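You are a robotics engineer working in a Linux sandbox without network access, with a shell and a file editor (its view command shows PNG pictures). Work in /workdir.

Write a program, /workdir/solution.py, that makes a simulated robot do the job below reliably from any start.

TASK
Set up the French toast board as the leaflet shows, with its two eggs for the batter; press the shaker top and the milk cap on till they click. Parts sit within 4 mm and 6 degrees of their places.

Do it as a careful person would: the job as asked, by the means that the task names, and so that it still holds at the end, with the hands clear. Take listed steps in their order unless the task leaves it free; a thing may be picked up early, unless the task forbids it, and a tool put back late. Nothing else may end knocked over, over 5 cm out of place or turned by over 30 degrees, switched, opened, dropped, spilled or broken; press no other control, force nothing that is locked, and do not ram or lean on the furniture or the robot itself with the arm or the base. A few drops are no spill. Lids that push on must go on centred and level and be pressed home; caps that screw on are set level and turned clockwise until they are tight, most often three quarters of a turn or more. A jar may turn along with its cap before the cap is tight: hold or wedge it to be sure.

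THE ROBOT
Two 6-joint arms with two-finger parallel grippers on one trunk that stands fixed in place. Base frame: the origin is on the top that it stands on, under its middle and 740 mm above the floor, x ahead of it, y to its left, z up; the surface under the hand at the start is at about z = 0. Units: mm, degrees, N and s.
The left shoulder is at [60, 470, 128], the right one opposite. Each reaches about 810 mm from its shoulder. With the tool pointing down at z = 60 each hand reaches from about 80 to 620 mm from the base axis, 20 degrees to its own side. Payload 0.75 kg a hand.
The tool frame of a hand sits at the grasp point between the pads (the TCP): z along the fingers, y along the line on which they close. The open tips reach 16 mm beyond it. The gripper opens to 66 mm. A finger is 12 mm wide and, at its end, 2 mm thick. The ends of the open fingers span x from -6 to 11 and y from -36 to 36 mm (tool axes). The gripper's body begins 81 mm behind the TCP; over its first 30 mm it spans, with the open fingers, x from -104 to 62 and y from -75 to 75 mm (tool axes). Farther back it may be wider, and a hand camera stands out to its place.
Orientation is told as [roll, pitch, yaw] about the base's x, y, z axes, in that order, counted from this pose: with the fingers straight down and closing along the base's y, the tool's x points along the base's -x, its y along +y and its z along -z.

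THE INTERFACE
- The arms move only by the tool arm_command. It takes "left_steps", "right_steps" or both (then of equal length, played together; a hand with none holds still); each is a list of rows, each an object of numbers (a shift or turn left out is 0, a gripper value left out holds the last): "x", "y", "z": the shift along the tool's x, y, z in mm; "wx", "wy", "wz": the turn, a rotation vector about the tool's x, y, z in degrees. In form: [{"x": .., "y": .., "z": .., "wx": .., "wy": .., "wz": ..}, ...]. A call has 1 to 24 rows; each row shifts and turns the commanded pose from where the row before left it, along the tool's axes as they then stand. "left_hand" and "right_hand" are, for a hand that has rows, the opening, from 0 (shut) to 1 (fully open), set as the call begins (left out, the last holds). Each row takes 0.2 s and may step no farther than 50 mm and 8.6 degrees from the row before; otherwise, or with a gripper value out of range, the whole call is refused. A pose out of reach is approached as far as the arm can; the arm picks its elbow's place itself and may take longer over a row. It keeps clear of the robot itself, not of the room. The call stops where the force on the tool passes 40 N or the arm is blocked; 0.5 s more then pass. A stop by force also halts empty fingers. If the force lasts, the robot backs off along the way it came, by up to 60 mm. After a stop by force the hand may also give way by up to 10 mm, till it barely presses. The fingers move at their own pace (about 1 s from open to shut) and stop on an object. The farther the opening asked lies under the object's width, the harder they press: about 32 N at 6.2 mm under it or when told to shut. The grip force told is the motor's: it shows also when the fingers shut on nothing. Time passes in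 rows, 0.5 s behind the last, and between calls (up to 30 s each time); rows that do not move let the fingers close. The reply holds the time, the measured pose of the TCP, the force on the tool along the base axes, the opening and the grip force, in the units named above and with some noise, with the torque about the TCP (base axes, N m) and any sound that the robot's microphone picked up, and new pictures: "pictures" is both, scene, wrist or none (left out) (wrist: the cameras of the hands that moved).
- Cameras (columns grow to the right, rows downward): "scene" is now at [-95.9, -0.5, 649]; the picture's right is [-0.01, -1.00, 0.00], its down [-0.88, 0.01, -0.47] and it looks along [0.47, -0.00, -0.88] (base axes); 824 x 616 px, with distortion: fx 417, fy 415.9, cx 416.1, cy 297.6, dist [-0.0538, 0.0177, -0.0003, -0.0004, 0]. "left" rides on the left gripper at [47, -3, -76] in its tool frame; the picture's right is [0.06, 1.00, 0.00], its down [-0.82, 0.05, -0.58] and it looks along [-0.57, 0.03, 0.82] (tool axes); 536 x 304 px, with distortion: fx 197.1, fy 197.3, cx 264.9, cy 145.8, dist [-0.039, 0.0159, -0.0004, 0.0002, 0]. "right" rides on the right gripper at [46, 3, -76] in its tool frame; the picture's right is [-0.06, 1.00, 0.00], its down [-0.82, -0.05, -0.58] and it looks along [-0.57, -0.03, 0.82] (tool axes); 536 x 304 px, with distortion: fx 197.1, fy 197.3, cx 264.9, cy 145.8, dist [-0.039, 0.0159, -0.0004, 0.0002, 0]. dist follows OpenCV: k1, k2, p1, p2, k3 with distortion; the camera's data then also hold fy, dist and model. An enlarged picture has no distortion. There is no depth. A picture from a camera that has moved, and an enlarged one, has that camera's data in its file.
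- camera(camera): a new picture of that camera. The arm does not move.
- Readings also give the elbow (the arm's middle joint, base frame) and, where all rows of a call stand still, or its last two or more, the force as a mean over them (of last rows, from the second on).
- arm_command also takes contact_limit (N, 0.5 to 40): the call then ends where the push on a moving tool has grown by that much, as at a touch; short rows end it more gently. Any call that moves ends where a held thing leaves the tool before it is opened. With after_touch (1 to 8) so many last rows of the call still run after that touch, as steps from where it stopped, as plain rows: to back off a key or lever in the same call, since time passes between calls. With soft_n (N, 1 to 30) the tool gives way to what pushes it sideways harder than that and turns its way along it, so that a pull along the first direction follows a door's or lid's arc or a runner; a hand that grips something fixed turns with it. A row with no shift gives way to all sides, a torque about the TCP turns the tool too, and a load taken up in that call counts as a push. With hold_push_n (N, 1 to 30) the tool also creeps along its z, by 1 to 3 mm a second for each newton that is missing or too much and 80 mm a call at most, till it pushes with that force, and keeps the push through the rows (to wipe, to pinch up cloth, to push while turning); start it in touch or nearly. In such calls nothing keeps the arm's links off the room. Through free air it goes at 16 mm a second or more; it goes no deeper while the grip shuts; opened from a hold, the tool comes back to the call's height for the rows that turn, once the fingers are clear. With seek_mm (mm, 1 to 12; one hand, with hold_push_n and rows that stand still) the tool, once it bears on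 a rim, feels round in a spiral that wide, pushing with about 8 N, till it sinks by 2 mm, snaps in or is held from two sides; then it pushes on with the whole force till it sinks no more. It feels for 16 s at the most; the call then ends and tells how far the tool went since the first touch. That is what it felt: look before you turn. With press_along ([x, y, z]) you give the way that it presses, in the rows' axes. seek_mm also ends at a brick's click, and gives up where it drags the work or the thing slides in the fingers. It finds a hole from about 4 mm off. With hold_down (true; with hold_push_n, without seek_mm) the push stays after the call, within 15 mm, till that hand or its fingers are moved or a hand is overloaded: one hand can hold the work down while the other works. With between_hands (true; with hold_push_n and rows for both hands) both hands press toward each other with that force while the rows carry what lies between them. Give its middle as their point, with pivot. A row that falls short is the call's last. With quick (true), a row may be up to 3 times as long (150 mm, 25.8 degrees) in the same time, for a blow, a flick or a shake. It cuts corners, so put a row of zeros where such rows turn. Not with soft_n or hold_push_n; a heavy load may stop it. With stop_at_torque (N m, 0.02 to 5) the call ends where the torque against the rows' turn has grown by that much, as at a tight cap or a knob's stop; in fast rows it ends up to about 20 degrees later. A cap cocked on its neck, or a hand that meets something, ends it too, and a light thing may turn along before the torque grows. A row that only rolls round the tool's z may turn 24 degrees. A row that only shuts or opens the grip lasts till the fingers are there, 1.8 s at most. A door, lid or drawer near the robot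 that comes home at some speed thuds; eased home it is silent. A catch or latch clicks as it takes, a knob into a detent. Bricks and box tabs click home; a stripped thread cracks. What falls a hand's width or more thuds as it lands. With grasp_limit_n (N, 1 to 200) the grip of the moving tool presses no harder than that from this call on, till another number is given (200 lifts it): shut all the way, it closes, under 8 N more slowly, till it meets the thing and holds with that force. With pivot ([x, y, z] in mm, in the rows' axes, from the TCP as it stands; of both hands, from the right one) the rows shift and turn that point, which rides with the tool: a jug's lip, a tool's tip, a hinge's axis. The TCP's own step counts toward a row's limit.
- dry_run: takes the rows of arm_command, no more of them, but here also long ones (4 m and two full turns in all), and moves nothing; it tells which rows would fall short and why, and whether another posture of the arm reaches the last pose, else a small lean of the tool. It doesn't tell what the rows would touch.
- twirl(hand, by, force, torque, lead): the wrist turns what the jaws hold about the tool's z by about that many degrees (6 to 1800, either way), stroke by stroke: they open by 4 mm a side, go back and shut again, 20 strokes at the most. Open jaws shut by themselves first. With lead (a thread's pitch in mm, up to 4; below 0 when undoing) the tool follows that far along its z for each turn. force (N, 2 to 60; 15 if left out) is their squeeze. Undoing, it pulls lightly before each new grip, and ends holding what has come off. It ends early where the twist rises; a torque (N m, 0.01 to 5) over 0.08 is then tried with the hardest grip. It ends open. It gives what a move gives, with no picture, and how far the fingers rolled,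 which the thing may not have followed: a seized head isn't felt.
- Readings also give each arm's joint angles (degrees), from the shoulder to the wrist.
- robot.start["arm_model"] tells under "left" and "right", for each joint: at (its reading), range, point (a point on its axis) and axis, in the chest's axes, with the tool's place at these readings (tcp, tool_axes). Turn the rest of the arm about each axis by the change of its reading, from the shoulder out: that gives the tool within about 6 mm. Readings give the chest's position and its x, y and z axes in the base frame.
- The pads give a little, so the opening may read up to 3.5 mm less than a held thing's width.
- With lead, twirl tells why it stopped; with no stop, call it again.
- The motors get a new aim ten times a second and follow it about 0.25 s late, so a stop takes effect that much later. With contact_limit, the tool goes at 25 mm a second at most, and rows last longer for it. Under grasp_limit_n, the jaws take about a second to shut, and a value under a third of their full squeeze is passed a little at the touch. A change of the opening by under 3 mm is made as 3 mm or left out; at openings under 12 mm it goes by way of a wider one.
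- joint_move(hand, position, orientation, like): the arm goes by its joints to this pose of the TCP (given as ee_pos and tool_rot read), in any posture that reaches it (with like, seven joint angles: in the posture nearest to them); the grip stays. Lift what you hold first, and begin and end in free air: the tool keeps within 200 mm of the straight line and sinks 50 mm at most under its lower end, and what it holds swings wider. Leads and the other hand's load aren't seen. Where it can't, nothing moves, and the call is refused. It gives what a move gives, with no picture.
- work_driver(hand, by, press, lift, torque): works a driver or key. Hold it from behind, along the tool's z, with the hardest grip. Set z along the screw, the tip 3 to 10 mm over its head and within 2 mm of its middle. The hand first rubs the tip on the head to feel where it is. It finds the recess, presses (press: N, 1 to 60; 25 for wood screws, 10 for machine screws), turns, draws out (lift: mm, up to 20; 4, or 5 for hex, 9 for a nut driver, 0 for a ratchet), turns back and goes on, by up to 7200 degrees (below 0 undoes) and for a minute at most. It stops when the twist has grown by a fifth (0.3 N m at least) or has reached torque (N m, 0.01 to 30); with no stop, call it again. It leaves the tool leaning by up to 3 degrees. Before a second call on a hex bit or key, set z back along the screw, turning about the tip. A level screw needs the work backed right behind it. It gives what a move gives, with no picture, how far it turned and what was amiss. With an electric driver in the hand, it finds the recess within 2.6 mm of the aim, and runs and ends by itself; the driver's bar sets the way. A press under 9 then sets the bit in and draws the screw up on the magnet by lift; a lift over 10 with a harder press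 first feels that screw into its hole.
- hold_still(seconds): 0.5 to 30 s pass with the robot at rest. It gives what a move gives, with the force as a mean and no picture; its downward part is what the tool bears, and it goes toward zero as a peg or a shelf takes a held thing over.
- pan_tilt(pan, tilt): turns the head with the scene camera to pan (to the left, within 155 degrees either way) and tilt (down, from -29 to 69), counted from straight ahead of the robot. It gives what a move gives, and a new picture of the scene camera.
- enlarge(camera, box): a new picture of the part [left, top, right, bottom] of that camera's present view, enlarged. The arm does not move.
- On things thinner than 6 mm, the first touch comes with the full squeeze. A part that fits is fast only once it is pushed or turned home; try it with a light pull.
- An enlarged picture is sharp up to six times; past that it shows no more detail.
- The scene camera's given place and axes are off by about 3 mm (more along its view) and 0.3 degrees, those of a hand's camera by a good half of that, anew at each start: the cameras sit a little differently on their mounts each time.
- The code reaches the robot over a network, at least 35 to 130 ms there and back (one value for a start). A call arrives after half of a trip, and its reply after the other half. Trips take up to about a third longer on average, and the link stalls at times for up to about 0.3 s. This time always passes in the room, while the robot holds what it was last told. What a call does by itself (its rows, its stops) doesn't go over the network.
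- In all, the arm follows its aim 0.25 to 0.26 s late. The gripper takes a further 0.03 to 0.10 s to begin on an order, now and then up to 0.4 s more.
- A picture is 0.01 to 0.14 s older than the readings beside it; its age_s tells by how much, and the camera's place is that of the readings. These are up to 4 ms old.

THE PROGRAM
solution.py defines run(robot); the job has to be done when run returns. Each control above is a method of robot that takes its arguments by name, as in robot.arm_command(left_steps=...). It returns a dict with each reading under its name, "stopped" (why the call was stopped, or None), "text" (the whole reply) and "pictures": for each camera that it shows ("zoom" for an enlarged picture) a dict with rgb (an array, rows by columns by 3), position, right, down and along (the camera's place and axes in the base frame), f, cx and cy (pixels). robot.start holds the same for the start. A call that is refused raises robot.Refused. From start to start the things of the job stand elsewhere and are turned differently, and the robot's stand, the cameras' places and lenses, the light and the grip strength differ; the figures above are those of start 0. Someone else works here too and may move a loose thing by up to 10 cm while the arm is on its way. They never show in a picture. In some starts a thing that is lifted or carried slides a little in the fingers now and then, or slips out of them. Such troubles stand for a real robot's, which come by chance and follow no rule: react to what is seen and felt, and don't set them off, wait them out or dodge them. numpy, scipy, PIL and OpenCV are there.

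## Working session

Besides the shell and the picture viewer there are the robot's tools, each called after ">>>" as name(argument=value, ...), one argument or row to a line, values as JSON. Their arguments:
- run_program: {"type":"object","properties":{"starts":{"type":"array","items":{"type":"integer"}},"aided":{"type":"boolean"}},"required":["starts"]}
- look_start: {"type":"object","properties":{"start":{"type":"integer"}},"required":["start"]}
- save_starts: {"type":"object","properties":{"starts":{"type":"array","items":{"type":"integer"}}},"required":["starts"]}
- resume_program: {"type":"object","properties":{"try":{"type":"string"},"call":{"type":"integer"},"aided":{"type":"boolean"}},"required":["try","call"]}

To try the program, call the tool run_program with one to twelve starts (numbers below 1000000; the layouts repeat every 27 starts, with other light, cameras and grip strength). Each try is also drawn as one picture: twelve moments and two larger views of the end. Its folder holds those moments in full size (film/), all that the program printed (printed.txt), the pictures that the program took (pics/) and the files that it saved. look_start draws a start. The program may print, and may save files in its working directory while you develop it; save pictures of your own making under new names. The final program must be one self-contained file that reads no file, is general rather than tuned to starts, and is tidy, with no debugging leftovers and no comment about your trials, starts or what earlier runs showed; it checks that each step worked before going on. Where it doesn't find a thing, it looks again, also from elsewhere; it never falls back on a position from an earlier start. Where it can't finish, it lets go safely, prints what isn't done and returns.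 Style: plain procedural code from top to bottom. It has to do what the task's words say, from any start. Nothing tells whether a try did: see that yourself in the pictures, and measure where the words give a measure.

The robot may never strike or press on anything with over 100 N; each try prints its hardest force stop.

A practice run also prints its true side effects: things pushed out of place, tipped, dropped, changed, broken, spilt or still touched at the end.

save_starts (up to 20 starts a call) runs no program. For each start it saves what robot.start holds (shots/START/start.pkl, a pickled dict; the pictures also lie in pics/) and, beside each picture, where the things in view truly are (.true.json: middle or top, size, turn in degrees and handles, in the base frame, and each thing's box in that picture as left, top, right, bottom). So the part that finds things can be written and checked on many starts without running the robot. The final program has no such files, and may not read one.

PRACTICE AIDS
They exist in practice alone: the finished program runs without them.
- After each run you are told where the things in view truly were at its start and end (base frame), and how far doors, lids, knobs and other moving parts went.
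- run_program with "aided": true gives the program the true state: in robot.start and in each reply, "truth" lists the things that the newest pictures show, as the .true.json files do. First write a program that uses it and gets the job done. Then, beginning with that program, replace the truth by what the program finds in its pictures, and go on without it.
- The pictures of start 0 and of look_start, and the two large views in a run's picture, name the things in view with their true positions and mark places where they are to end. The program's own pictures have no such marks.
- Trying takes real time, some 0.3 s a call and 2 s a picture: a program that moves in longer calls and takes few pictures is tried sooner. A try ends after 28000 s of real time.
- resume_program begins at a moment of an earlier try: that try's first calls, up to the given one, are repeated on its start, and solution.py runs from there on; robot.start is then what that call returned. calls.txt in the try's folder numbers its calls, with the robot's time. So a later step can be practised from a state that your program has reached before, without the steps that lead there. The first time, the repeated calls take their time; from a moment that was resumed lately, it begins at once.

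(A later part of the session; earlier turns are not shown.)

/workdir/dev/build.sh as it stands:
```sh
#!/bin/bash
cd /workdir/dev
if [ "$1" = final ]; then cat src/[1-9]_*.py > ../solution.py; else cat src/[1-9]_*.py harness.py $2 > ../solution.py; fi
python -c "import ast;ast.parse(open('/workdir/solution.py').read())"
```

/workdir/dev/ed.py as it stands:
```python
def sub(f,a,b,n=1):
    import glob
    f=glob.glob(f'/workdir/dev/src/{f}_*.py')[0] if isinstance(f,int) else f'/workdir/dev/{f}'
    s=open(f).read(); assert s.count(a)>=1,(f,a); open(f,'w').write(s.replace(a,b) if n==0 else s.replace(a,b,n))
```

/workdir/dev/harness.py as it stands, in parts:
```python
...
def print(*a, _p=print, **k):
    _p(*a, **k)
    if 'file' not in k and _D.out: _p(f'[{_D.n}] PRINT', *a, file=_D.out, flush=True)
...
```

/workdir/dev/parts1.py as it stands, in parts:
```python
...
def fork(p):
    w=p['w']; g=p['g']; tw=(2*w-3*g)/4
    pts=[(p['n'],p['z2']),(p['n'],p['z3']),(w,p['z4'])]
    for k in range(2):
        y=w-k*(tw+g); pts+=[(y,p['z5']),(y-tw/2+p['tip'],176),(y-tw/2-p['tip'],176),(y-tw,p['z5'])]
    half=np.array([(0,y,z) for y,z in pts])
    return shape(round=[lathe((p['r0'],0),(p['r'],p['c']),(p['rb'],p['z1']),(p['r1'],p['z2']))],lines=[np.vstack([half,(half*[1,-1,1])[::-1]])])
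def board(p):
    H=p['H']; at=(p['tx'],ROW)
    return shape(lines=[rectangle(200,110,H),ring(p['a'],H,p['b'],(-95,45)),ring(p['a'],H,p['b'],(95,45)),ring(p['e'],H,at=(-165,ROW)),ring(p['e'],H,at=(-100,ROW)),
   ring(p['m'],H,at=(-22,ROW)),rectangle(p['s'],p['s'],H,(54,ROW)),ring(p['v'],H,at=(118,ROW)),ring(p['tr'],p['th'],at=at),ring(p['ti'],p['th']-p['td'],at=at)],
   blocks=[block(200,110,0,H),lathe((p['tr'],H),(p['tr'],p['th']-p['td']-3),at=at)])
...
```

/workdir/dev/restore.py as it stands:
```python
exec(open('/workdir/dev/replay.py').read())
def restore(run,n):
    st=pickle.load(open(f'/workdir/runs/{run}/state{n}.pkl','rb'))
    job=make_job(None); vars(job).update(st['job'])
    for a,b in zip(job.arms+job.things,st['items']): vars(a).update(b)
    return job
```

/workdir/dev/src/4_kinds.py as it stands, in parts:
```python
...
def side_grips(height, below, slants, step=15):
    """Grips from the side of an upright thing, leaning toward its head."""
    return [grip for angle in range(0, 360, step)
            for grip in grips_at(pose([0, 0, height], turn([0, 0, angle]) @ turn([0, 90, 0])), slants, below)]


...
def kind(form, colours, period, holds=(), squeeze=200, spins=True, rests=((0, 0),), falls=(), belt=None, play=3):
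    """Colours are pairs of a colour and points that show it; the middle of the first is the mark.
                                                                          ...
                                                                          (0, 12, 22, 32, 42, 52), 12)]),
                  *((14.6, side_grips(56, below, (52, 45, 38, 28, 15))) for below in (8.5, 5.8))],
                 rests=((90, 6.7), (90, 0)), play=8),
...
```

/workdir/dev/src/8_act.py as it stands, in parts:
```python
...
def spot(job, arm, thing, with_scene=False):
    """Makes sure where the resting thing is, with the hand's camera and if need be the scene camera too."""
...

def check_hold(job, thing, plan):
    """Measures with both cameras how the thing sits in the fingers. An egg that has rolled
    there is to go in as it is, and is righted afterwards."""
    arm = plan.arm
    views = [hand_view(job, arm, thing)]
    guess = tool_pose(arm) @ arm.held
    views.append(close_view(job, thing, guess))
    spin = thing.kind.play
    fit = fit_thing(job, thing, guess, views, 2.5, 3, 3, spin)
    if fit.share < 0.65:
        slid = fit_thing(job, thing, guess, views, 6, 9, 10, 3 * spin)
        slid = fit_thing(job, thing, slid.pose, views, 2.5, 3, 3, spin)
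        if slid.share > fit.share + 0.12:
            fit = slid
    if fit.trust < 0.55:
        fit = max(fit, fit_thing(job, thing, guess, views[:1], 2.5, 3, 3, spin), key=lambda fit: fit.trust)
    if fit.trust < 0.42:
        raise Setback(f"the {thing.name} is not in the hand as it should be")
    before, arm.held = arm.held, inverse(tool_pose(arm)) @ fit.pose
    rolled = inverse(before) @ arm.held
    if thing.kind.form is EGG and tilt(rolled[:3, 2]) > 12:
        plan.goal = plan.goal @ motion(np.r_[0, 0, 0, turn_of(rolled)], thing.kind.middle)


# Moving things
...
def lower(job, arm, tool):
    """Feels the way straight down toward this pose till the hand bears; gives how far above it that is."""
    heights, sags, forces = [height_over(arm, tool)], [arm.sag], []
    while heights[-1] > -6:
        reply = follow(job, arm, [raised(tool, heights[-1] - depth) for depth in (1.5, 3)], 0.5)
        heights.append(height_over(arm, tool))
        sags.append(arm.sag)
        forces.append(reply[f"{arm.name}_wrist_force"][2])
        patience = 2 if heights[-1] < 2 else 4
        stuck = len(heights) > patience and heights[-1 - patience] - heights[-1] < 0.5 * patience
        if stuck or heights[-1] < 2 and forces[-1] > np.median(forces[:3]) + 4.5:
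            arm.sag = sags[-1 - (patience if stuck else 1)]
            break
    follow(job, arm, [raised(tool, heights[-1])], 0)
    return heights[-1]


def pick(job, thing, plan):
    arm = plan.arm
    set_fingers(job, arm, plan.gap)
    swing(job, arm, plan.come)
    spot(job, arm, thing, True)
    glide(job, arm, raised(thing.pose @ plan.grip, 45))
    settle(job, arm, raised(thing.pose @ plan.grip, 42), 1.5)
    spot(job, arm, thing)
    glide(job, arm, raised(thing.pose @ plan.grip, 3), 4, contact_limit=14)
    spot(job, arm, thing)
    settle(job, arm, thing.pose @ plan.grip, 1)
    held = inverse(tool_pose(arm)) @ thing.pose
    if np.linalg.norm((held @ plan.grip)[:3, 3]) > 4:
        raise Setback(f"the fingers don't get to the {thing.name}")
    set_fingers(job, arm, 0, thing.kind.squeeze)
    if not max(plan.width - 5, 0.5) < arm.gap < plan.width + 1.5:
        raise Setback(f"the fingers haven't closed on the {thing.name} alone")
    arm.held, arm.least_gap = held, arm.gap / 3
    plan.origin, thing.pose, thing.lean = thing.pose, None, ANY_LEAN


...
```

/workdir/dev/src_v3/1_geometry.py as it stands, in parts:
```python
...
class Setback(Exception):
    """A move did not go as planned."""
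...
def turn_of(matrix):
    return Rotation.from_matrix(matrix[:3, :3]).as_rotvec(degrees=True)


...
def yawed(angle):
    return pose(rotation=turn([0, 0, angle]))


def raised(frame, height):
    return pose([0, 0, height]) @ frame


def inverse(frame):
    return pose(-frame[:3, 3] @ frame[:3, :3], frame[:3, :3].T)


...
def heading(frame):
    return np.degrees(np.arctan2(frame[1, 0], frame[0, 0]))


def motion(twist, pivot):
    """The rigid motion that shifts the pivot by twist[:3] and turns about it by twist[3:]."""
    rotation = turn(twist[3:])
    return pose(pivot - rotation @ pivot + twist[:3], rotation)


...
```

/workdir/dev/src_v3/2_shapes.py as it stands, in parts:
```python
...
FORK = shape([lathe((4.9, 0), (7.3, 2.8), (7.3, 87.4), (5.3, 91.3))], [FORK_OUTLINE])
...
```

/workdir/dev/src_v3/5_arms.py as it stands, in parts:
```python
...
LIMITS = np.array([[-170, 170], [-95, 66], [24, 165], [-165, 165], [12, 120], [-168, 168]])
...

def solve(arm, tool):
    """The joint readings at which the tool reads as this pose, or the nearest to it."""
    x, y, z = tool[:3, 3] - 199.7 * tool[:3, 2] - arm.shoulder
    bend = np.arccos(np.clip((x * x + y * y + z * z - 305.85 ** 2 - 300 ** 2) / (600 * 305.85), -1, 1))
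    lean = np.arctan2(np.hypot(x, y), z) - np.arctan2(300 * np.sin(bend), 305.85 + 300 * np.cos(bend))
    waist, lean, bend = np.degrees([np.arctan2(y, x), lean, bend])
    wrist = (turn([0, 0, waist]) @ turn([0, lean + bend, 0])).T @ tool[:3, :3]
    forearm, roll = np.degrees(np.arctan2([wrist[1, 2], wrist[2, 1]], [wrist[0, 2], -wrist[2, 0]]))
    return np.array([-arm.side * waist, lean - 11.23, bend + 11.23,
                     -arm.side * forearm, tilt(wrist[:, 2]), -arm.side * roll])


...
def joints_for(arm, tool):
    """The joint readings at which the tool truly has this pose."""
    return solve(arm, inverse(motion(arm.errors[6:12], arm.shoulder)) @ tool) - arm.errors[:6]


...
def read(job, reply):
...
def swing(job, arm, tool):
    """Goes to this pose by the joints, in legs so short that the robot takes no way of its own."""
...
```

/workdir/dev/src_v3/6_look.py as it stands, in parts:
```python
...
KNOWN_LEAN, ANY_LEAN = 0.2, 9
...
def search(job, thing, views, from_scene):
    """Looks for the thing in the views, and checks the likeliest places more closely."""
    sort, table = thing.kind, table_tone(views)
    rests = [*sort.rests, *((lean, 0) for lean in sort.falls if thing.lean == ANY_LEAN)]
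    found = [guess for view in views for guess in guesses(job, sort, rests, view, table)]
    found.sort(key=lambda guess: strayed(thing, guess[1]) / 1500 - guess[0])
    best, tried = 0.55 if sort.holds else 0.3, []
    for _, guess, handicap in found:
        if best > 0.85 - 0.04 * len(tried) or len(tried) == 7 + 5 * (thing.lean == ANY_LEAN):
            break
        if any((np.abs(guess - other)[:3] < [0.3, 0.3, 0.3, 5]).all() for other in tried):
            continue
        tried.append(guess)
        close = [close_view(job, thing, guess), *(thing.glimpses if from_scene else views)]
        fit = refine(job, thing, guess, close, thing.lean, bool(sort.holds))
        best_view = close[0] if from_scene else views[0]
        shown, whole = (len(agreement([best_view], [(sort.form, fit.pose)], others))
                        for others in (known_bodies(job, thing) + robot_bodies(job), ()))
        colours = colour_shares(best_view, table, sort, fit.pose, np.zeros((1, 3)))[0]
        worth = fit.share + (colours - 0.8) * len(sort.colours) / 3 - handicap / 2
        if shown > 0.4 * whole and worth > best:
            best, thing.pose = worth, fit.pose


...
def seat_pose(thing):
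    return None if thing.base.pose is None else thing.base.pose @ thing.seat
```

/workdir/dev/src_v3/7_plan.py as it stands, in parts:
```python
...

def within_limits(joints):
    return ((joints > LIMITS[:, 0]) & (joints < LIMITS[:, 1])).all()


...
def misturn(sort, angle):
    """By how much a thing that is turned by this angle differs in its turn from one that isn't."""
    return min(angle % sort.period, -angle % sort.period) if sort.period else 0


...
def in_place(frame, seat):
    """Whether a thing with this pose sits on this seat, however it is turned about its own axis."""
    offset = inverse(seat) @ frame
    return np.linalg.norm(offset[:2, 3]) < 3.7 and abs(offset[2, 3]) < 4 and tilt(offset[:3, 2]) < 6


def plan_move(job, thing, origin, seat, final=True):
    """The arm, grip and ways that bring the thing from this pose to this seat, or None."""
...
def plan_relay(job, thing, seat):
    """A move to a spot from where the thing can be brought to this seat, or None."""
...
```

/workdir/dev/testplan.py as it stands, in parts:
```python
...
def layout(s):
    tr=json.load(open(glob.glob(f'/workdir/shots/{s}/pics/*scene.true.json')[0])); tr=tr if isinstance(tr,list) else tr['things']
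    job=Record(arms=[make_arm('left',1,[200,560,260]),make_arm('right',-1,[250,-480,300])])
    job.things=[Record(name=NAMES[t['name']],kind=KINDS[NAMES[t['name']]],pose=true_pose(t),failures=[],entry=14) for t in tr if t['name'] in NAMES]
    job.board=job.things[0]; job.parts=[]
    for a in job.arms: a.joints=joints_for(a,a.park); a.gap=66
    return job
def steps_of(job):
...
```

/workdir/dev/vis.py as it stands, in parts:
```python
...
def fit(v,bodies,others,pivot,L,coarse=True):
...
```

View /workdir/dev/a.png

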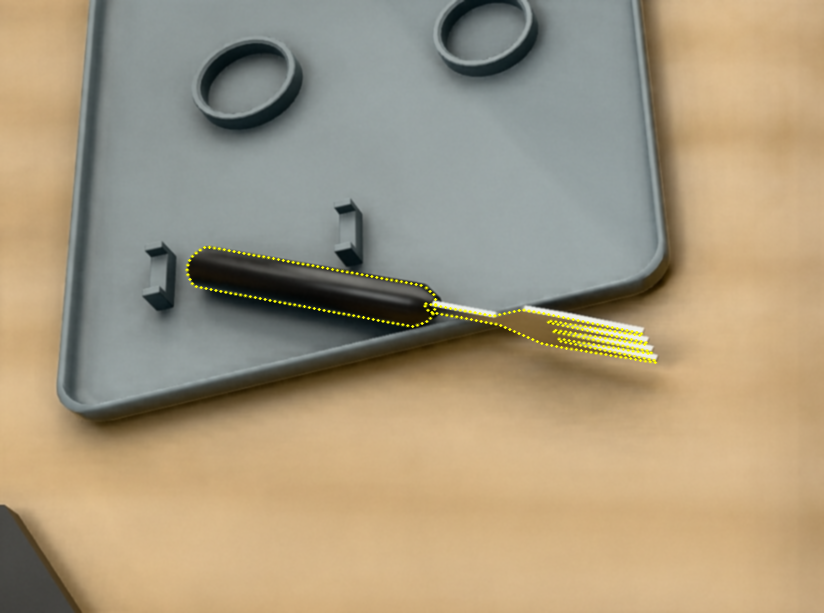

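```bash
cd /workdir/dev; cat > e.py <<'EOF'
from ed import sub
sub(5,'''def solve(arm, tool):
    """The joint readings at which the tool reads as this pose, or the nearest to it."""
    x, y, z = tool[:3, 3] - 199.7 * tool[:3, 2] - arm.shoulder
    bend = np.arccos(np.clip((x * x + y * y + z * z - 305.85 ** 2 - 300 ** 2) / (600 * 305.85), -1, 1))
''','''def solve(arm, tool, least_bend=0):
    """The joint readings at which the tool reads as this pose, or the nearest to it."""
    x, y, z = tool[:3, 3] - 199.7 * tool[:3, 2] - arm.shoulder
    bend = np.arccos(np.clip((x * x + y * y + z * z - 305.85 ** 2 - 300 ** 2) / (600 * 305.85), -1, 1))
    bend = max(bend, np.radians(least_bend))
''')
sub(5,'''arm.shoulder)) @ tool) - arm.errors[:6]''','''arm.shoulder)) @ tool, 7) - arm.errors[:6]''')
sub(7,'''def within_limits(joints):
    return ((joints > LIMITS[:, 0]) & (joints < LIMITS[:, 1])).all()''','''def within_limits(joints, slack=0):
    return ((joints > LIMITS[:, 0] - slack) & (joints < LIMITS[:, 1] + slack)).all()''')
sub(8,'''def check_hold(job, thing, plan):''','''def reachable_goal(thing, plan):
    """The goal, spun no more than it takes for the arm to get there with the thing as it is now held."""
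    for yaw in sorted(range(-45, 46, 3), key=abs) if thing.kind.spins else (0,):
        tool = plan.goal @ yawed(yaw) @ inverse(plan.arm.held)
        if all(within_limits(joints_for(plan.arm, raised(tool, height)), 3) for height in (0, plan.entry + 13)):
            return plan.goal @ yawed(yaw)
    raise Setback(f"the {thing.name} has slid so that its place is out of reach")


def check_hold(job, thing, plan):''')
sub(8,'''        plan.goal = plan.goal @ motion(np.r_[0, 0, 0, turn_of(rolled)], thing.kind.middle)
''','''        plan.goal = plan.goal @ motion(np.r_[0, 0, 0, turn_of(rolled)], thing.kind.middle)
    plan.goal = reachable_goal(thing, plan)
''')
sub(8,'''        if stuck or heights[-1] < 2 and forces[-1] > np.median(forces[:3]) + 4.5:''','''        if stuck or forces[-1] > (np.median(forces[:3]) + 4.5 if heights[-1] < 2 else 16):''')
sub(8,'''    swing(job, arm, plan.come)
    spot(job, arm, thing, True)
''','''    swing(job, arm, plan.come)
    spot(job, arm, thing)
''')
sub(4,'''                  *((14.6, side_grips(56, below, (52, 45, 38, 28, 15))) for below in (8.5, 5.8))],''','''                  *((14.6, side_grips(56, below, (52, 45, 38, 28, 15))) for below in (8.5, 5.8)),
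                  *((14.6, side_grips(height, 5.8, (45, 30, 15, 0, -20, -40))) for height in (75, 50, 22))],''')
sub(6,'''        worth = fit.share + (colours - 0.8) * len(sort.colours) / 3 - handicap / 2
''','''        worth = fit.share + (colours - 0.8) * (1 if sort.holds else len(sort.colours)) / 3 - handicap / 2
''')
EOF
python e.py; cat testfind.py | head -50; cat testsurvey.py
```

```text
import sys,pickle,json,glob,time
sys.path.insert(0,'/workdir/dev')
from parts1 import true_pose
import vis
exec(open('/workdir/dev/src/1_geometry.py').read()+open('/workdir/dev/src/2_shapes.py').read()+open('/workdir/dev/src/3_vision.py').read())
np.set_printoptions(linewidth=200, suppress=True, precision=2)
LYING=turn([0,90,0])
K={ # shape,key,colour box,rests,period,step
'station board':(BOARD,(0,0,30),[(-.08,.3),(-.5,.15),(-.6,.5)],[(np.eye(3),0)],360,3,8),
'egg tray':(TRAY,(0,-130,4),[(-.4,-.1),(.15,.5),(-.6,.6)],[(np.eye(3),0)],180,3,8),
'milk and spice tray':(TRAY,(0,-130,4),[(-.4,-.1),(.15,.5),(-.6,.6)],[(np.eye(3),0)],180,3,8),
'dipping tub':(TUB,(0,0,35),[(-9,-.6),(-9,-.3),(-9,9)],[(np.eye(3),4)],180,10,4),
'vanilla bottle':(VANILLA,(0,0,83),[(.7,9),(-9,9),(-9,9)],[(np.eye(3),4)],180,20,3),
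'milk bottle cap':(CAP,(0,0,10),[(-9,-.55),(.55,9),(-9,9)],[(np.eye(3),2)],360,360,3),
'square cinnamon shaker':(SHAKER,(0,0,72),[(.2,.7),(-.8,0),(-1.5,-.2)],[(np.eye(3),4)],90,15,3),
'small milk bottle':(MILK,(0,0,90),[(-.25,.03),(.08,.35),(-.25,9)],[(np.eye(3),4)],180,15,3),
'white egg':(EGG,(0,0,32),[(-.25,.03),(.08,.35),(-.25,9)],[(np.eye(3),4)],360,360,3),
'beating fork':(FORK,(0,0,45),[(-.4,.2),(-.1,.5),(-9,-.5)],[(LYING,18)],360,4,3),
'shaker top':(TOP,(0,0,15),[(-.3,.05),(.08,.4),(-.9,.7)],[(np.eye(3),2)],360,360,2),
}
def guesses(view,k,known):
    form,key,colour,rests,period,ystep,step=k
    tone=np.log(view.image-10)-view.table; tone=np.dstack([tone[...,0]-tone[...,1],tone[...,2]-tone[...,1],tone[...,1]])
    lo,hi=np.array(colour).T; mask=cv2.dilate(((tone>lo)&(tone<hi)).all(2).astype(np.float32),np.ones((3,3)))
    grid=np.array(list(product(range(40,580,step),range(-600,600,step),[0])),float)
    grain=cv2.GaussianBlur(view.grain,(0,0),step*view.f/750/2.5); out=[]
    for R,lift in rests:
        spots=grid+[0,0,lift+(R@key)[2]]; px=project(view,spots)
        spots=spots[in_picture(view,px)]; px=project(view,spots).round().astype(int); spots=spots[mask[px[:,1],px[:,0]]>0]
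        spots=spots[~hidden(spots,view.frame[:3,3],known)]
        cells=spots[:,:2]//(step*40)@[1000,1]
        for c in np.unique(cells):
            m=spots[cells==c]; mid=m.mean(0); best=None
            for yaw in range(0,period,ystep):
                T=pose(mid,turn([0,0,yaw])@R)@pose(-np.array(key))
                P,n=edge_points(view,[(form,T)],spacing=max(2,step*view.f/400))
                if len(P)<10: continue
                s=alignment(grain,project(view,P+(m-mid)[:,None]),n).sum(1)/(len(P)+5); j=s.argmax()
                if best is None or s[j]>best[0]: best=(s[j],pose(m[j]-mid)@T)
            if best: out.append(best)
    return sorted(out,key=lambda g:-g[0])
for s in eval(sys.argv[1]):
    st=pickle.load(open(f'/workdir/shots/{s}/start.pkl','rb')); tr=json.load(open(glob.glob(f'/workdir/shots/{s}/pics/*scene.true.json')[0]))
    tr=tr if isinstance(tr,list) else tr['things']
    p=dict(st['pictures']['scene']); Km=np.array([[p['f'],0,p['cx']],[0,p['fy'],p['cy']],[0,0,1]]); K2=Km.copy(); K2[1,1]=p['f']
    p['rgb']=cv2.undistort(p['rgb'],Km,np.array(p['dist']),None,K2); v=make_view(p,np.eye(4))
    G=np.array(list(product(range(100,500,10),range(-500,500,10),[0])),float); v.table=np.median(sample(np.log(v.image-10),project(v,G)),0)
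    known=[]; line=[]; t0=time.time()
    for name,k in K.items():
        ts=[true_pose(t) for t in tr if t['name']==name or ('tray' in name and 'tray' in t['name'])]
import sys,pickle,json,glob,time,os
sys.path.insert(0,'/workdir/dev')
from parts1 import true_pose
exec(''.join(open(f).read() for f in sorted(glob.glob('/workdir/dev/src/[1-8]_*.py'))))
np.set_printoptions(linewidth=200, suppress=True, precision=1)
NAMES={'station board':'board','egg tray':'tray','milk and spice tray':'tray','dipping tub':'tub','vanilla bottle':'vanilla','milk bottle cap':'cap','square cinnamon shaker':'shaker','small milk bottle':'milk','white egg':'egg','beating fork':'fork','shaker top':'top'}
class Fake:
    def __init__(s,p): s.p=p; s.n=0
    def enlarge(s,camera,box):
        p=s.p; s.n+=1; k=min(824/(box[2]-box[0]),2.0); K=np.array([[p['f'],0,p['cx']],[0,p['fy'],p['cy']],[0,0,1]])
        K2=np.array([[p['f']*k,0,(p['cx']-box[0])*k],[0,p['f']*k,(p['cy']-box[1])*k],[0,0,1]])
        m=cv2.initUndistortRectifyMap(K,np.array(p['dist']),None,K2,(int((box[2]-box[0])*k),int((box[3]-box[1])*k)),cv2.CV_32FC1)
        return {'pictures':{'zoom':dict(p,rgb=cv2.remap(p['rgb'],*m,cv2.INTER_CUBIC),f=K2[0,0],cx=K2[0,2],cy=K2[1,2])}}
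_ft=fit_thing; last={}
def fit_thing(job,thing,*a):
    r=_ft(job,thing,*a); last.setdefault(id(thing),[]).append(r); return r
for s in eval(sys.argv[1]):
    st=pickle.load(open(f'/workdir/shots/{s}/start.pkl','rb')); tr=json.load(open(glob.glob(f'/workdir/shots/{s}/pics/*scene.true.json')[0]))['things']
    job=make_job(Fake(st['pictures']['scene'])); job.whole=st['pictures']['scene']; read(job,st); t0=time.time(); last.clear()
    if len(sys.argv)>2: job.things=job.things[:int(sys.argv[2])]
    survey(job); line=[]
    for t in job.things:
        Ts=[apply(true_pose(x),t.kind.mark) for x in tr if NAMES.get(x['name'])==t.name]
        wrong=max([r.share for r in last.get(id(t),[]) if min([np.linalg.norm(apply(r.pose,t.kind.mark)-T) for T in Ts]+[999])>25]+[0])
        if t.pose is None: line.append(f"{t.name[:3]}:NONE({max([r.share for r in last.get(id(t),[])]+[0]):.2f})"); continue
        e=min(np.linalg.norm(apply(t.pose,t.kind.mark)-T) for T in Ts) if Ts else 999
        line.append((f"{t.name[:3]}:{max(r.share for r in last[id(t)]):.2f}"+(f"/{wrong:.2f}" if wrong else '')).replace('0.','.')+(f'!!{e:.0f}' if e>12 else ''))
    print(s,*line,job.robot.n,round(time.time()-t0),flush=True)
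```

```bash
cd /workdir/dev; cat > e.py <<'EOF'
from ed import sub
sub(6,'''    found.sort(key=lambda guess: strayed''','''    if sort.form is FORK and thing.lean == ANY_LEAN:  # its head may mirror anything and lie at either end
        found += [(score - 0.1, guess @ motion(np.r_[0, 0, 0, 0, 180, 0], sort.mark), handicap)
                  for score, guess, handicap in found]
    found.sort(key=lambda guess: strayed''')
sub(6,'''(group - middle)[shares > 0.4], shares[shares > 0.4]''','''(group - middle)[shares > 0.35], shares[shares > 0.35]''')
EOF
python e.py; cat > t.py <<'EOF'
exec(open('/workdir/dev/restore.py').read())
import time
class R:
    def dry_run(s,**k): return {'text':''}
run='029_start112'; print(sorted(int(f.split('state')[-1][:-4]) for f in glob.glob(f'/workdir/runs/{run}/state*'))[-12:])
job=restore(run,705); job.robot=R(); fork=job.parts[-1]
for t in job.things: t.twists=0
print(fork.pose, fork.lean)
t=time.time(); p=plan_move(job,fork,fork.pose,seat_pose(fork)); print(p is not None,time.time()-t)
p=p or plan_relay(job,fork,seat_pose(fork)); print(p and (p.arm.name,p.grip,p.goal),time.time()-t)
EOF
python t.py
```

```text
[610, 614, 690, 710, 732, 808, 916, 938, 1047, 1069, 1087, 1109]Traceback (most recent call last):
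  File "/workdir/dev/t.py", line 6, in <module>
    job=restore(run,705); job.robot=R(); fork=job.parts[-1]
  File "<string>", line 3, in restore
FileNotFoundError: [Errno 2] No such file or directory: '/workdir/runs/029_start112/state705.pkl'
```

```bash
cd /workdir/dev; sed -i 's/restore(run,705)/restore(run,710)/' t.py; python t.py; awk -F'[][]' '$2>=698 && $2<=810' ../runs/029_start112/debug.txt | grep -E "fork" | grep -v recheck | sed 's/  */ /g; s/\[ /[/g' | cut -c1-170 | awk '$7>"0.45" || /look/' | head -14; rm -f a.png;  python -c "
import cv2; cv2.imwrite('a.png',cv2.imread('../runs/029_start112/o0709_fit.jpg'))"
```

```text
[610, 614, 690, 710, 732, 808, 916, 938, 1047, 1069, 1087, 1109]
[[ -0.23   0.86  -0.46 462.98]
 [  0.11  -0.45  -0.89  48.18]
 [ -0.97  -0.26   0.01  37.75]
 [  0.     0.     0.     1.  ]] 0.2
False 1.228679895401001
None 50.091466188430786
[705] fit search fork 1 share 0.81/0.76 n 332 d [-1.9 -11.7 -3.8 6.1 13.9 -2.2] [461.1 48.1 39.9] yaw 155.1 tilt 89.2 | e-t [0. 4.2 4.1] yaw 152.0 tilt 90 z 27.0
[705] fit search fork 1 share 0.83/0.78 n 332 d [0.1 -0. -0.2 0.1 0. 0. ] [461.2 48. 39.8] yaw 154.9 tilt 89.3 | e-t [0.2 4.2 3.9] yaw 152.0 tilt 90 z 27.0
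[705] SEAT fork [-6.4 49.6 9.5 76.7 71.9 -94.1] False False
[710] fit look_closer fork 2 share 0.82/0.76 n 428 d [1.8 0. -2.1 0.3 -0.4 0.3] [462.8 48.2 38. ] yaw 153.7 tilt 89.7 | e-t [2.2 4.1 1.4] yaw 152.0 tilt 90 z 27.0
[710] fit look_closer fork 2 share 0.82/0.78 n 426 d [0.2 0. -0.2 -0.1 0. -0.1] [463. 48.2 37.7] yaw 153.9 tilt 89.6 | e-t [2.3 4.1 1.3] yaw 152.0 tilt 90 z 27.0
[710] PLAN fork None 0.5s total 1353s pics 231
[710] PRINT Setback: there is no way to bring the fork to its place
[745] fit search fork 1 share 0.47/0.22 n 332 d [-0.8 0.3 -0.8 -1.9 0.5 0.3] [576.1 -151.1 20.6] yaw -5.7 tilt 90.5 | e-t [148.3 -204.7 -17.3] yaw 152.0 tilt 90 z 27.0
[768] fit search fork 2 share 0.55/0.55 n 79 d [-6.1 -4.4 -7.8 -2. -1.2 4.5] [569.8 -4.1 7.9] yaw -56.1 tilt 92.3 | e-t [87.5 91.9 -32.5] yaw 152.0 tilt 90 z 27.0
[768] fit search fork 2 share 0.57/0.57 n 80 d [-0.4 -0.3 -0.4 -0.7 -0.4 0.4] [569.6 -4.1 8.2] yaw -135.4 tilt 93.0 | e-t [86.8 91.4 -33.5] yaw 152.0 tilt 90 z 27.0
[787] fit search fork 2 share 0.71/0.56 n 386 d [1.1 6. 0.1 6.5 14.2 2.6] [458.6 47.5 43.3] yaw 156.6 tilt 88.6 | e-t [-3.4 4.2 8.5] yaw 152.0 tilt 90 z 27.0
[787] fit search fork 2 share 0.67/0.55 n 387 d [0.1 0.1 -0.2 0. 0.1 0. ] [458.6 47.6 43.1] yaw 156.6 tilt 88.6 | e-t [-3.3 4.2 8.3] yaw 152.0 tilt 90 z 27.0
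[808] fit look_closer fork 2 share 0.30/0.28 n 401 d [-4.8 -0.8 -8.2 -2.9 4. -7.9] [570.6 68.9 -6.5] yaw -170.1 tilt 85.3 | e-t [129.2 187.9 -36.3] yaw 152.0 tilt 90 z 27
[808] fit look_closer fork 2 share 0.35/0.35 n 406 d [-0. 0.3 -0.5 -1.1 0.1 -1.7] [569.3 68.8 -6.3] yaw -170.9 tilt 86.3 | e-t [130.4 188.6 -37.5] yaw 152.0 tilt 90 z 27.[ WARN:0@0.007] global loadsave.cpp:275 findDecoder imread_('../runs/029_start112/o0709_fit.jpg'): can't open/read file: check file path/integrity
Traceback (most recent call last):
  File "<string>", line 2, in <module>
    import cv2; cv2.imwrite('a.png',cv2.imread('../runs/029_start112/o0709_fit.jpg'))
                ~~~~~~~~~~~^^^^^^^^^^^^^^^^^^^^^^^^^^^^^^^^^^^^^^^^^^^^^^^^^^^^^^^^^^
cv2.error: OpenCV(4.12.0) /io/opencv/modules/imgcodecs/src/loadsave.cpp:1146: error: (-215:Assertion failed) !_img.empty() in function 'imwrite'
```

View /workdir/dev/a.png

```text
The path /workdir/dev/a.png does not exist. Please provide a valid path.
```

```bash
cd /workdir/dev; rm -f a.png;  python -c "
import cv2; cv2.imwrite('a.png',cv2.imread('../runs/029_start112/o0710_fit.jpg'))"
```

```text
(no output)
```

View /workdir/dev/a.png

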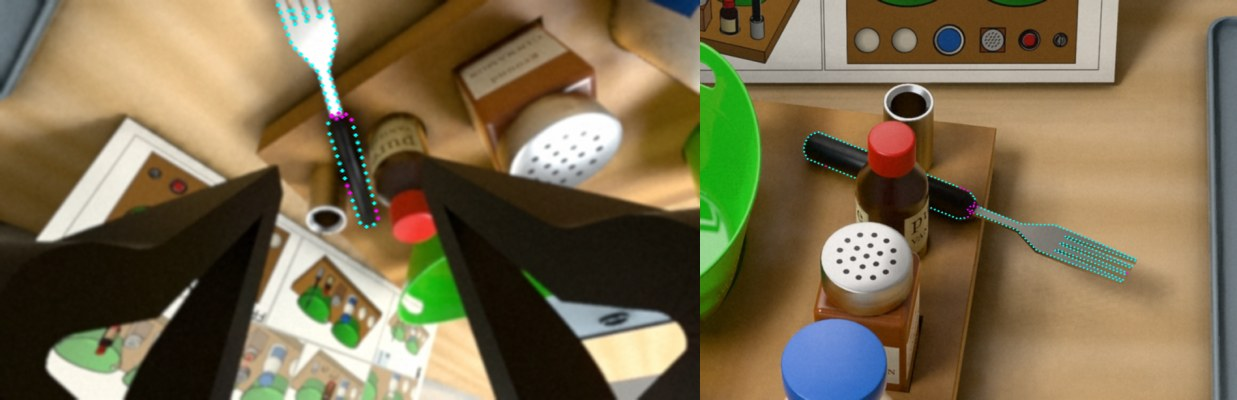

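```bash
cd /workdir/dev; cat > e.py <<'EOF'
from ed import sub
sub(4,'''for height in (75, 50, 22))],''','''for height in (75, 50, 22)),
                  (5.8, side_grips(110, 5.5, (45, 30, 15, 0, -20, -40), 180))],''')
EOF
python e.py; python t.py
```

```text
[610, 614, 690, 710, 732, 808, 916, 938, 1047, 1069, 1087, 1109]
[[ -0.23   0.86  -0.46 462.98]
 [  0.11  -0.45  -0.89  48.18]
 [ -0.97  -0.26   0.01  37.75]
 [  0.     0.     0.     1.  ]] 0.2
True 1.5300400257110596
('right', array([[ -0.5 ,   0.  ,   0.87, -11.29],
       [  0.  ,   1.  ,   0.  ,   0.  ],
       [ -0.87,   0.  ,  -0.5 , 118.83],
       [  0.  ,   0.  ,   0.  ,   1.  ]]), array([[  0.99,   0.15,  -0.  , 459.9 ],
       [ -0.15,   0.99,   0.  ,  -2.  ],
       [  0.  ,  -0.  ,   1.  ,  30.33],
       [  0.  ,   0.  ,   0.  ,   1.  ]])) 1.53007173538208
```

```bash
cd /workdir/dev; cat testplan.py
```

```text
import sys,pickle,json,glob,time
sys.path.insert(0,'/workdir/dev')
from parts1 import true_pose
exec(''.join(open(f).read() for f in sorted(glob.glob('/workdir/dev/src/[1-7]_*.py'))))
np.set_printoptions(linewidth=200, suppress=True, precision=2)
NAMES={'station board':'board','egg tray':'tray','milk and spice tray':'tray','dipping tub':'tub','vanilla bottle':'vanilla','milk bottle cap':'cap','square cinnamon shaker':'shaker','small milk bottle':'milk','white egg':'egg','beating fork':'fork','shaker top':'top'}
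def in_reach(*a): return True
def layout(s):
    tr=json.load(open(glob.glob(f'/workdir/shots/{s}/pics/*scene.true.json')[0])); tr=tr if isinstance(tr,list) else tr['things']
    job=Record(arms=[make_arm('left',1,[200,560,260]),make_arm('right',-1,[250,-480,300])])
    job.things=[Record(name=NAMES[t['name']],kind=KINDS[NAMES[t['name']]],pose=true_pose(t),failures=[],entry=14) for t in tr if t['name'] in NAMES]
    job.board=job.things[0]; job.parts=[]
    for a in job.arms: a.joints=joints_for(a,a.park); a.gap=66
    return job
def steps_of(job):
    B=job.things[0].pose; by=lambda n:[t for t in job.things if t.name==n]
    steps=[]
    for n,ats in (('tub',OVALS),('egg',EGG_HOLES)):
        ps=[B@pose([*a,16]) for a in ats]; th=by(n)
        if sum(((t.pose-p)[:2,3]**2).sum()**.25 for t,p in zip(th,ps))>sum(((t.pose-p)[:2,3]**2).sum()**.25 for t,p in zip(th[::-1],ps)): th=th[::-1]
        steps+=list(zip(th,ps))
    for n,a,z in (('milk',MILK_HOLE,16),('cap',MILK_HOLE,117),('shaker',SQUARE_HOLE,16),('top',SQUARE_HOLE,83),('vanilla',VANILLA_HOLE,16),('fork',TUBE,30)): steps.append((by(n)[0],B@pose([*a,z])))
    return steps
if __name__=='__main__':
  for s in eval(sys.argv[1]):
    job=layout(s); t0=time.time(); line=[]
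    for t,p in steps_of(job):
        for rep in range(3):
            pl=plan_move(job,t,t.pose,p)
            if pl is None:
                pl=plan_relay(job,t,p)
                if pl is None: line.append(t.name[:4]+':NONE'); break
                line.append(f'RELAY{pl.goal[:2,3].round()}{pl.arm.name[0]}'); t.pose=pl.goal; continue
            line.append(f"{t.name[:4]}:{pl.arm.name[0]}{tilt(-(t.pose@pl.grip)[:3,2]):.0f}"+(f"/{tilt(-(pl.goal@pl.grip)[:3,2]):.0f}" if t.name=='fork' else '')+('!' if pl.gap<pl.width+20 else '')+f"^{max(apply(T@inverse(pl.grip),t.kind.form.points)[:,2].min() for T in pl.across):.0f}"); t.pose=pl.goal
            if not t.kind.period or round(heading(inverse(p)@pl.goal))%t.kind.period==0: break
        t.pose=p
    print(s,round(heading(job.board.pose)),*line,round(time.time()-t0),flush=True)
```

```bash
cd /workdir/dev; cat > testfork.py <<'EOF'
import sys; a=sys.argv[1]; sys.argv=['x']
exec(open('/workdir/dev/testplan.py').read().split("if __name__")[0])
for s in eval(a):
    job=layout(s); t0=time.time(); line=[]; st=steps_of(job)
    for t,p in st[:-1]: t.pose=p
    t,p=st[-1]
    for rep in range(5):
        pl=plan_move(job,t,t.pose,p); tag=''
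        if pl is None:
            if in_place(t.pose,p): line.append('NOTWIST'); break
            pl=plan_relay(job,t,p); tag='RELAY'
            if pl is None: line.append('NONE'); break
        k=[i for i,(w,g) in enumerate(t.kind.holds) if any(x is pl.grip for x in g)][0]
        t.pose=pl.goal; wrong=misturn(t.kind,heading(inverse(p)@pl.goal))
        line.append(f"{tag}{pl.arm.name[0]} hold{k} gap{pl.gap:.0f} off{wrong:.0f} elbow{joints_for(pl.arm,raised(pl.goal@pl.grip,55))[2]:.0f};")
        if not tag and wrong<1: break
    print(s,round(heading(job.board.pose)),*line,round(time.time()-t0),flush=True)
EOF
(python testfork.py "range(0,27,2)" > p0.txt &  python testfork.py "range(1,27,2)" > p1.txt; wait); sort -n p0.txt p1.txt
```

```text
0 -172 l hold1 gap37 off0 elbow106; 1
1 -97 l hold1 gap37 off60 elbow39; r hold0 gap32 off0 elbow81; 1
2 172 l hold1 gap37 off30 elbow122; l hold0 gap32 off0 elbow73; 1
3 -91 l hold1 gap26 off45 elbow41; r hold0 gap32 off0 elbow87; 1
4 -9 l hold1 gap37 off60 elbow52; l hold0 gap32 off0 elbow45; 1
5 178 l hold1 gap37 off0 elbow112; 0
6 -89 l hold1 gap37 off60 elbow49; r hold0 gap32 off0 elbow79; 1
7 -4 l hold1 gap37 off60 elbow35; l hold0 gap32 off15 elbow42; r hold0 gap32 off0 elbow54; 1
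8 -179 l hold1 gap37 off45 elbow96; r hold0 gap32 off0 elbow86; 1
9 -94 l hold1 gap26 off45 elbow47; r hold0 gap32 off0 elbow85; 3
10 -95 l hold1 gap37 off60 elbow53; r hold0 gap32 off0 elbow76; 1
11 -90 l hold1 gap26 off45 elbow47; r hold0 gap32 off0 elbow85; 2
12 -155 l hold1 gap37 off60 elbow120; l hold0 gap32 off0 elbow78; 1
13 -91 l hold1 gap37 off60 elbow70; r hold0 gap32 off0 elbow62; 1
14 -92 l hold1 gap26 off45 elbow35; r hold0 gap32 off0 elbow82; 1
15 -158 l hold1 gap26 off45 elbow101; r hold0 gap32 off0 elbow79; 1
16 -15 l hold1 gap37 off60 elbow34; l hold0 gap32 off0 elbow35; 1
17 -93 l hold1 gap26 off45 elbow47; r hold0 gap32 off0 elbow84; 3
18 96 l hold1 gap37 off0 elbow135; 0
19 -90 l hold1 gap37 off30 elbow83; r hold0 gap32 off0 elbow77; 1
20 0 l hold3 gap26 off15 elbow31; r hold0 gap32 off0 elbow47; 1
21 -90 l hold1 gap26 off45 elbow32; r hold0 gap32 off0 elbow88; 1
22 -91 l hold1 gap37 off30 elbow50; r hold0 gap32 off0 elbow86; 1
23 -85 l hold1 gap26 off45 elbow35; r hold0 gap32 off0 elbow81; 1
24 -94 l hold1 gap37 off60 elbow63; r hold0 gap32 off0 elbow80; 1
25 172 l hold1 gap37 off0 elbow118; 0
26 -91 l hold1 gap37 off30 elbow71; r hold0 gap32 off0 elbow81; 1
```

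```bash
cd /workdir/dev; ./build.sh dev
```

```text
(no output)
```

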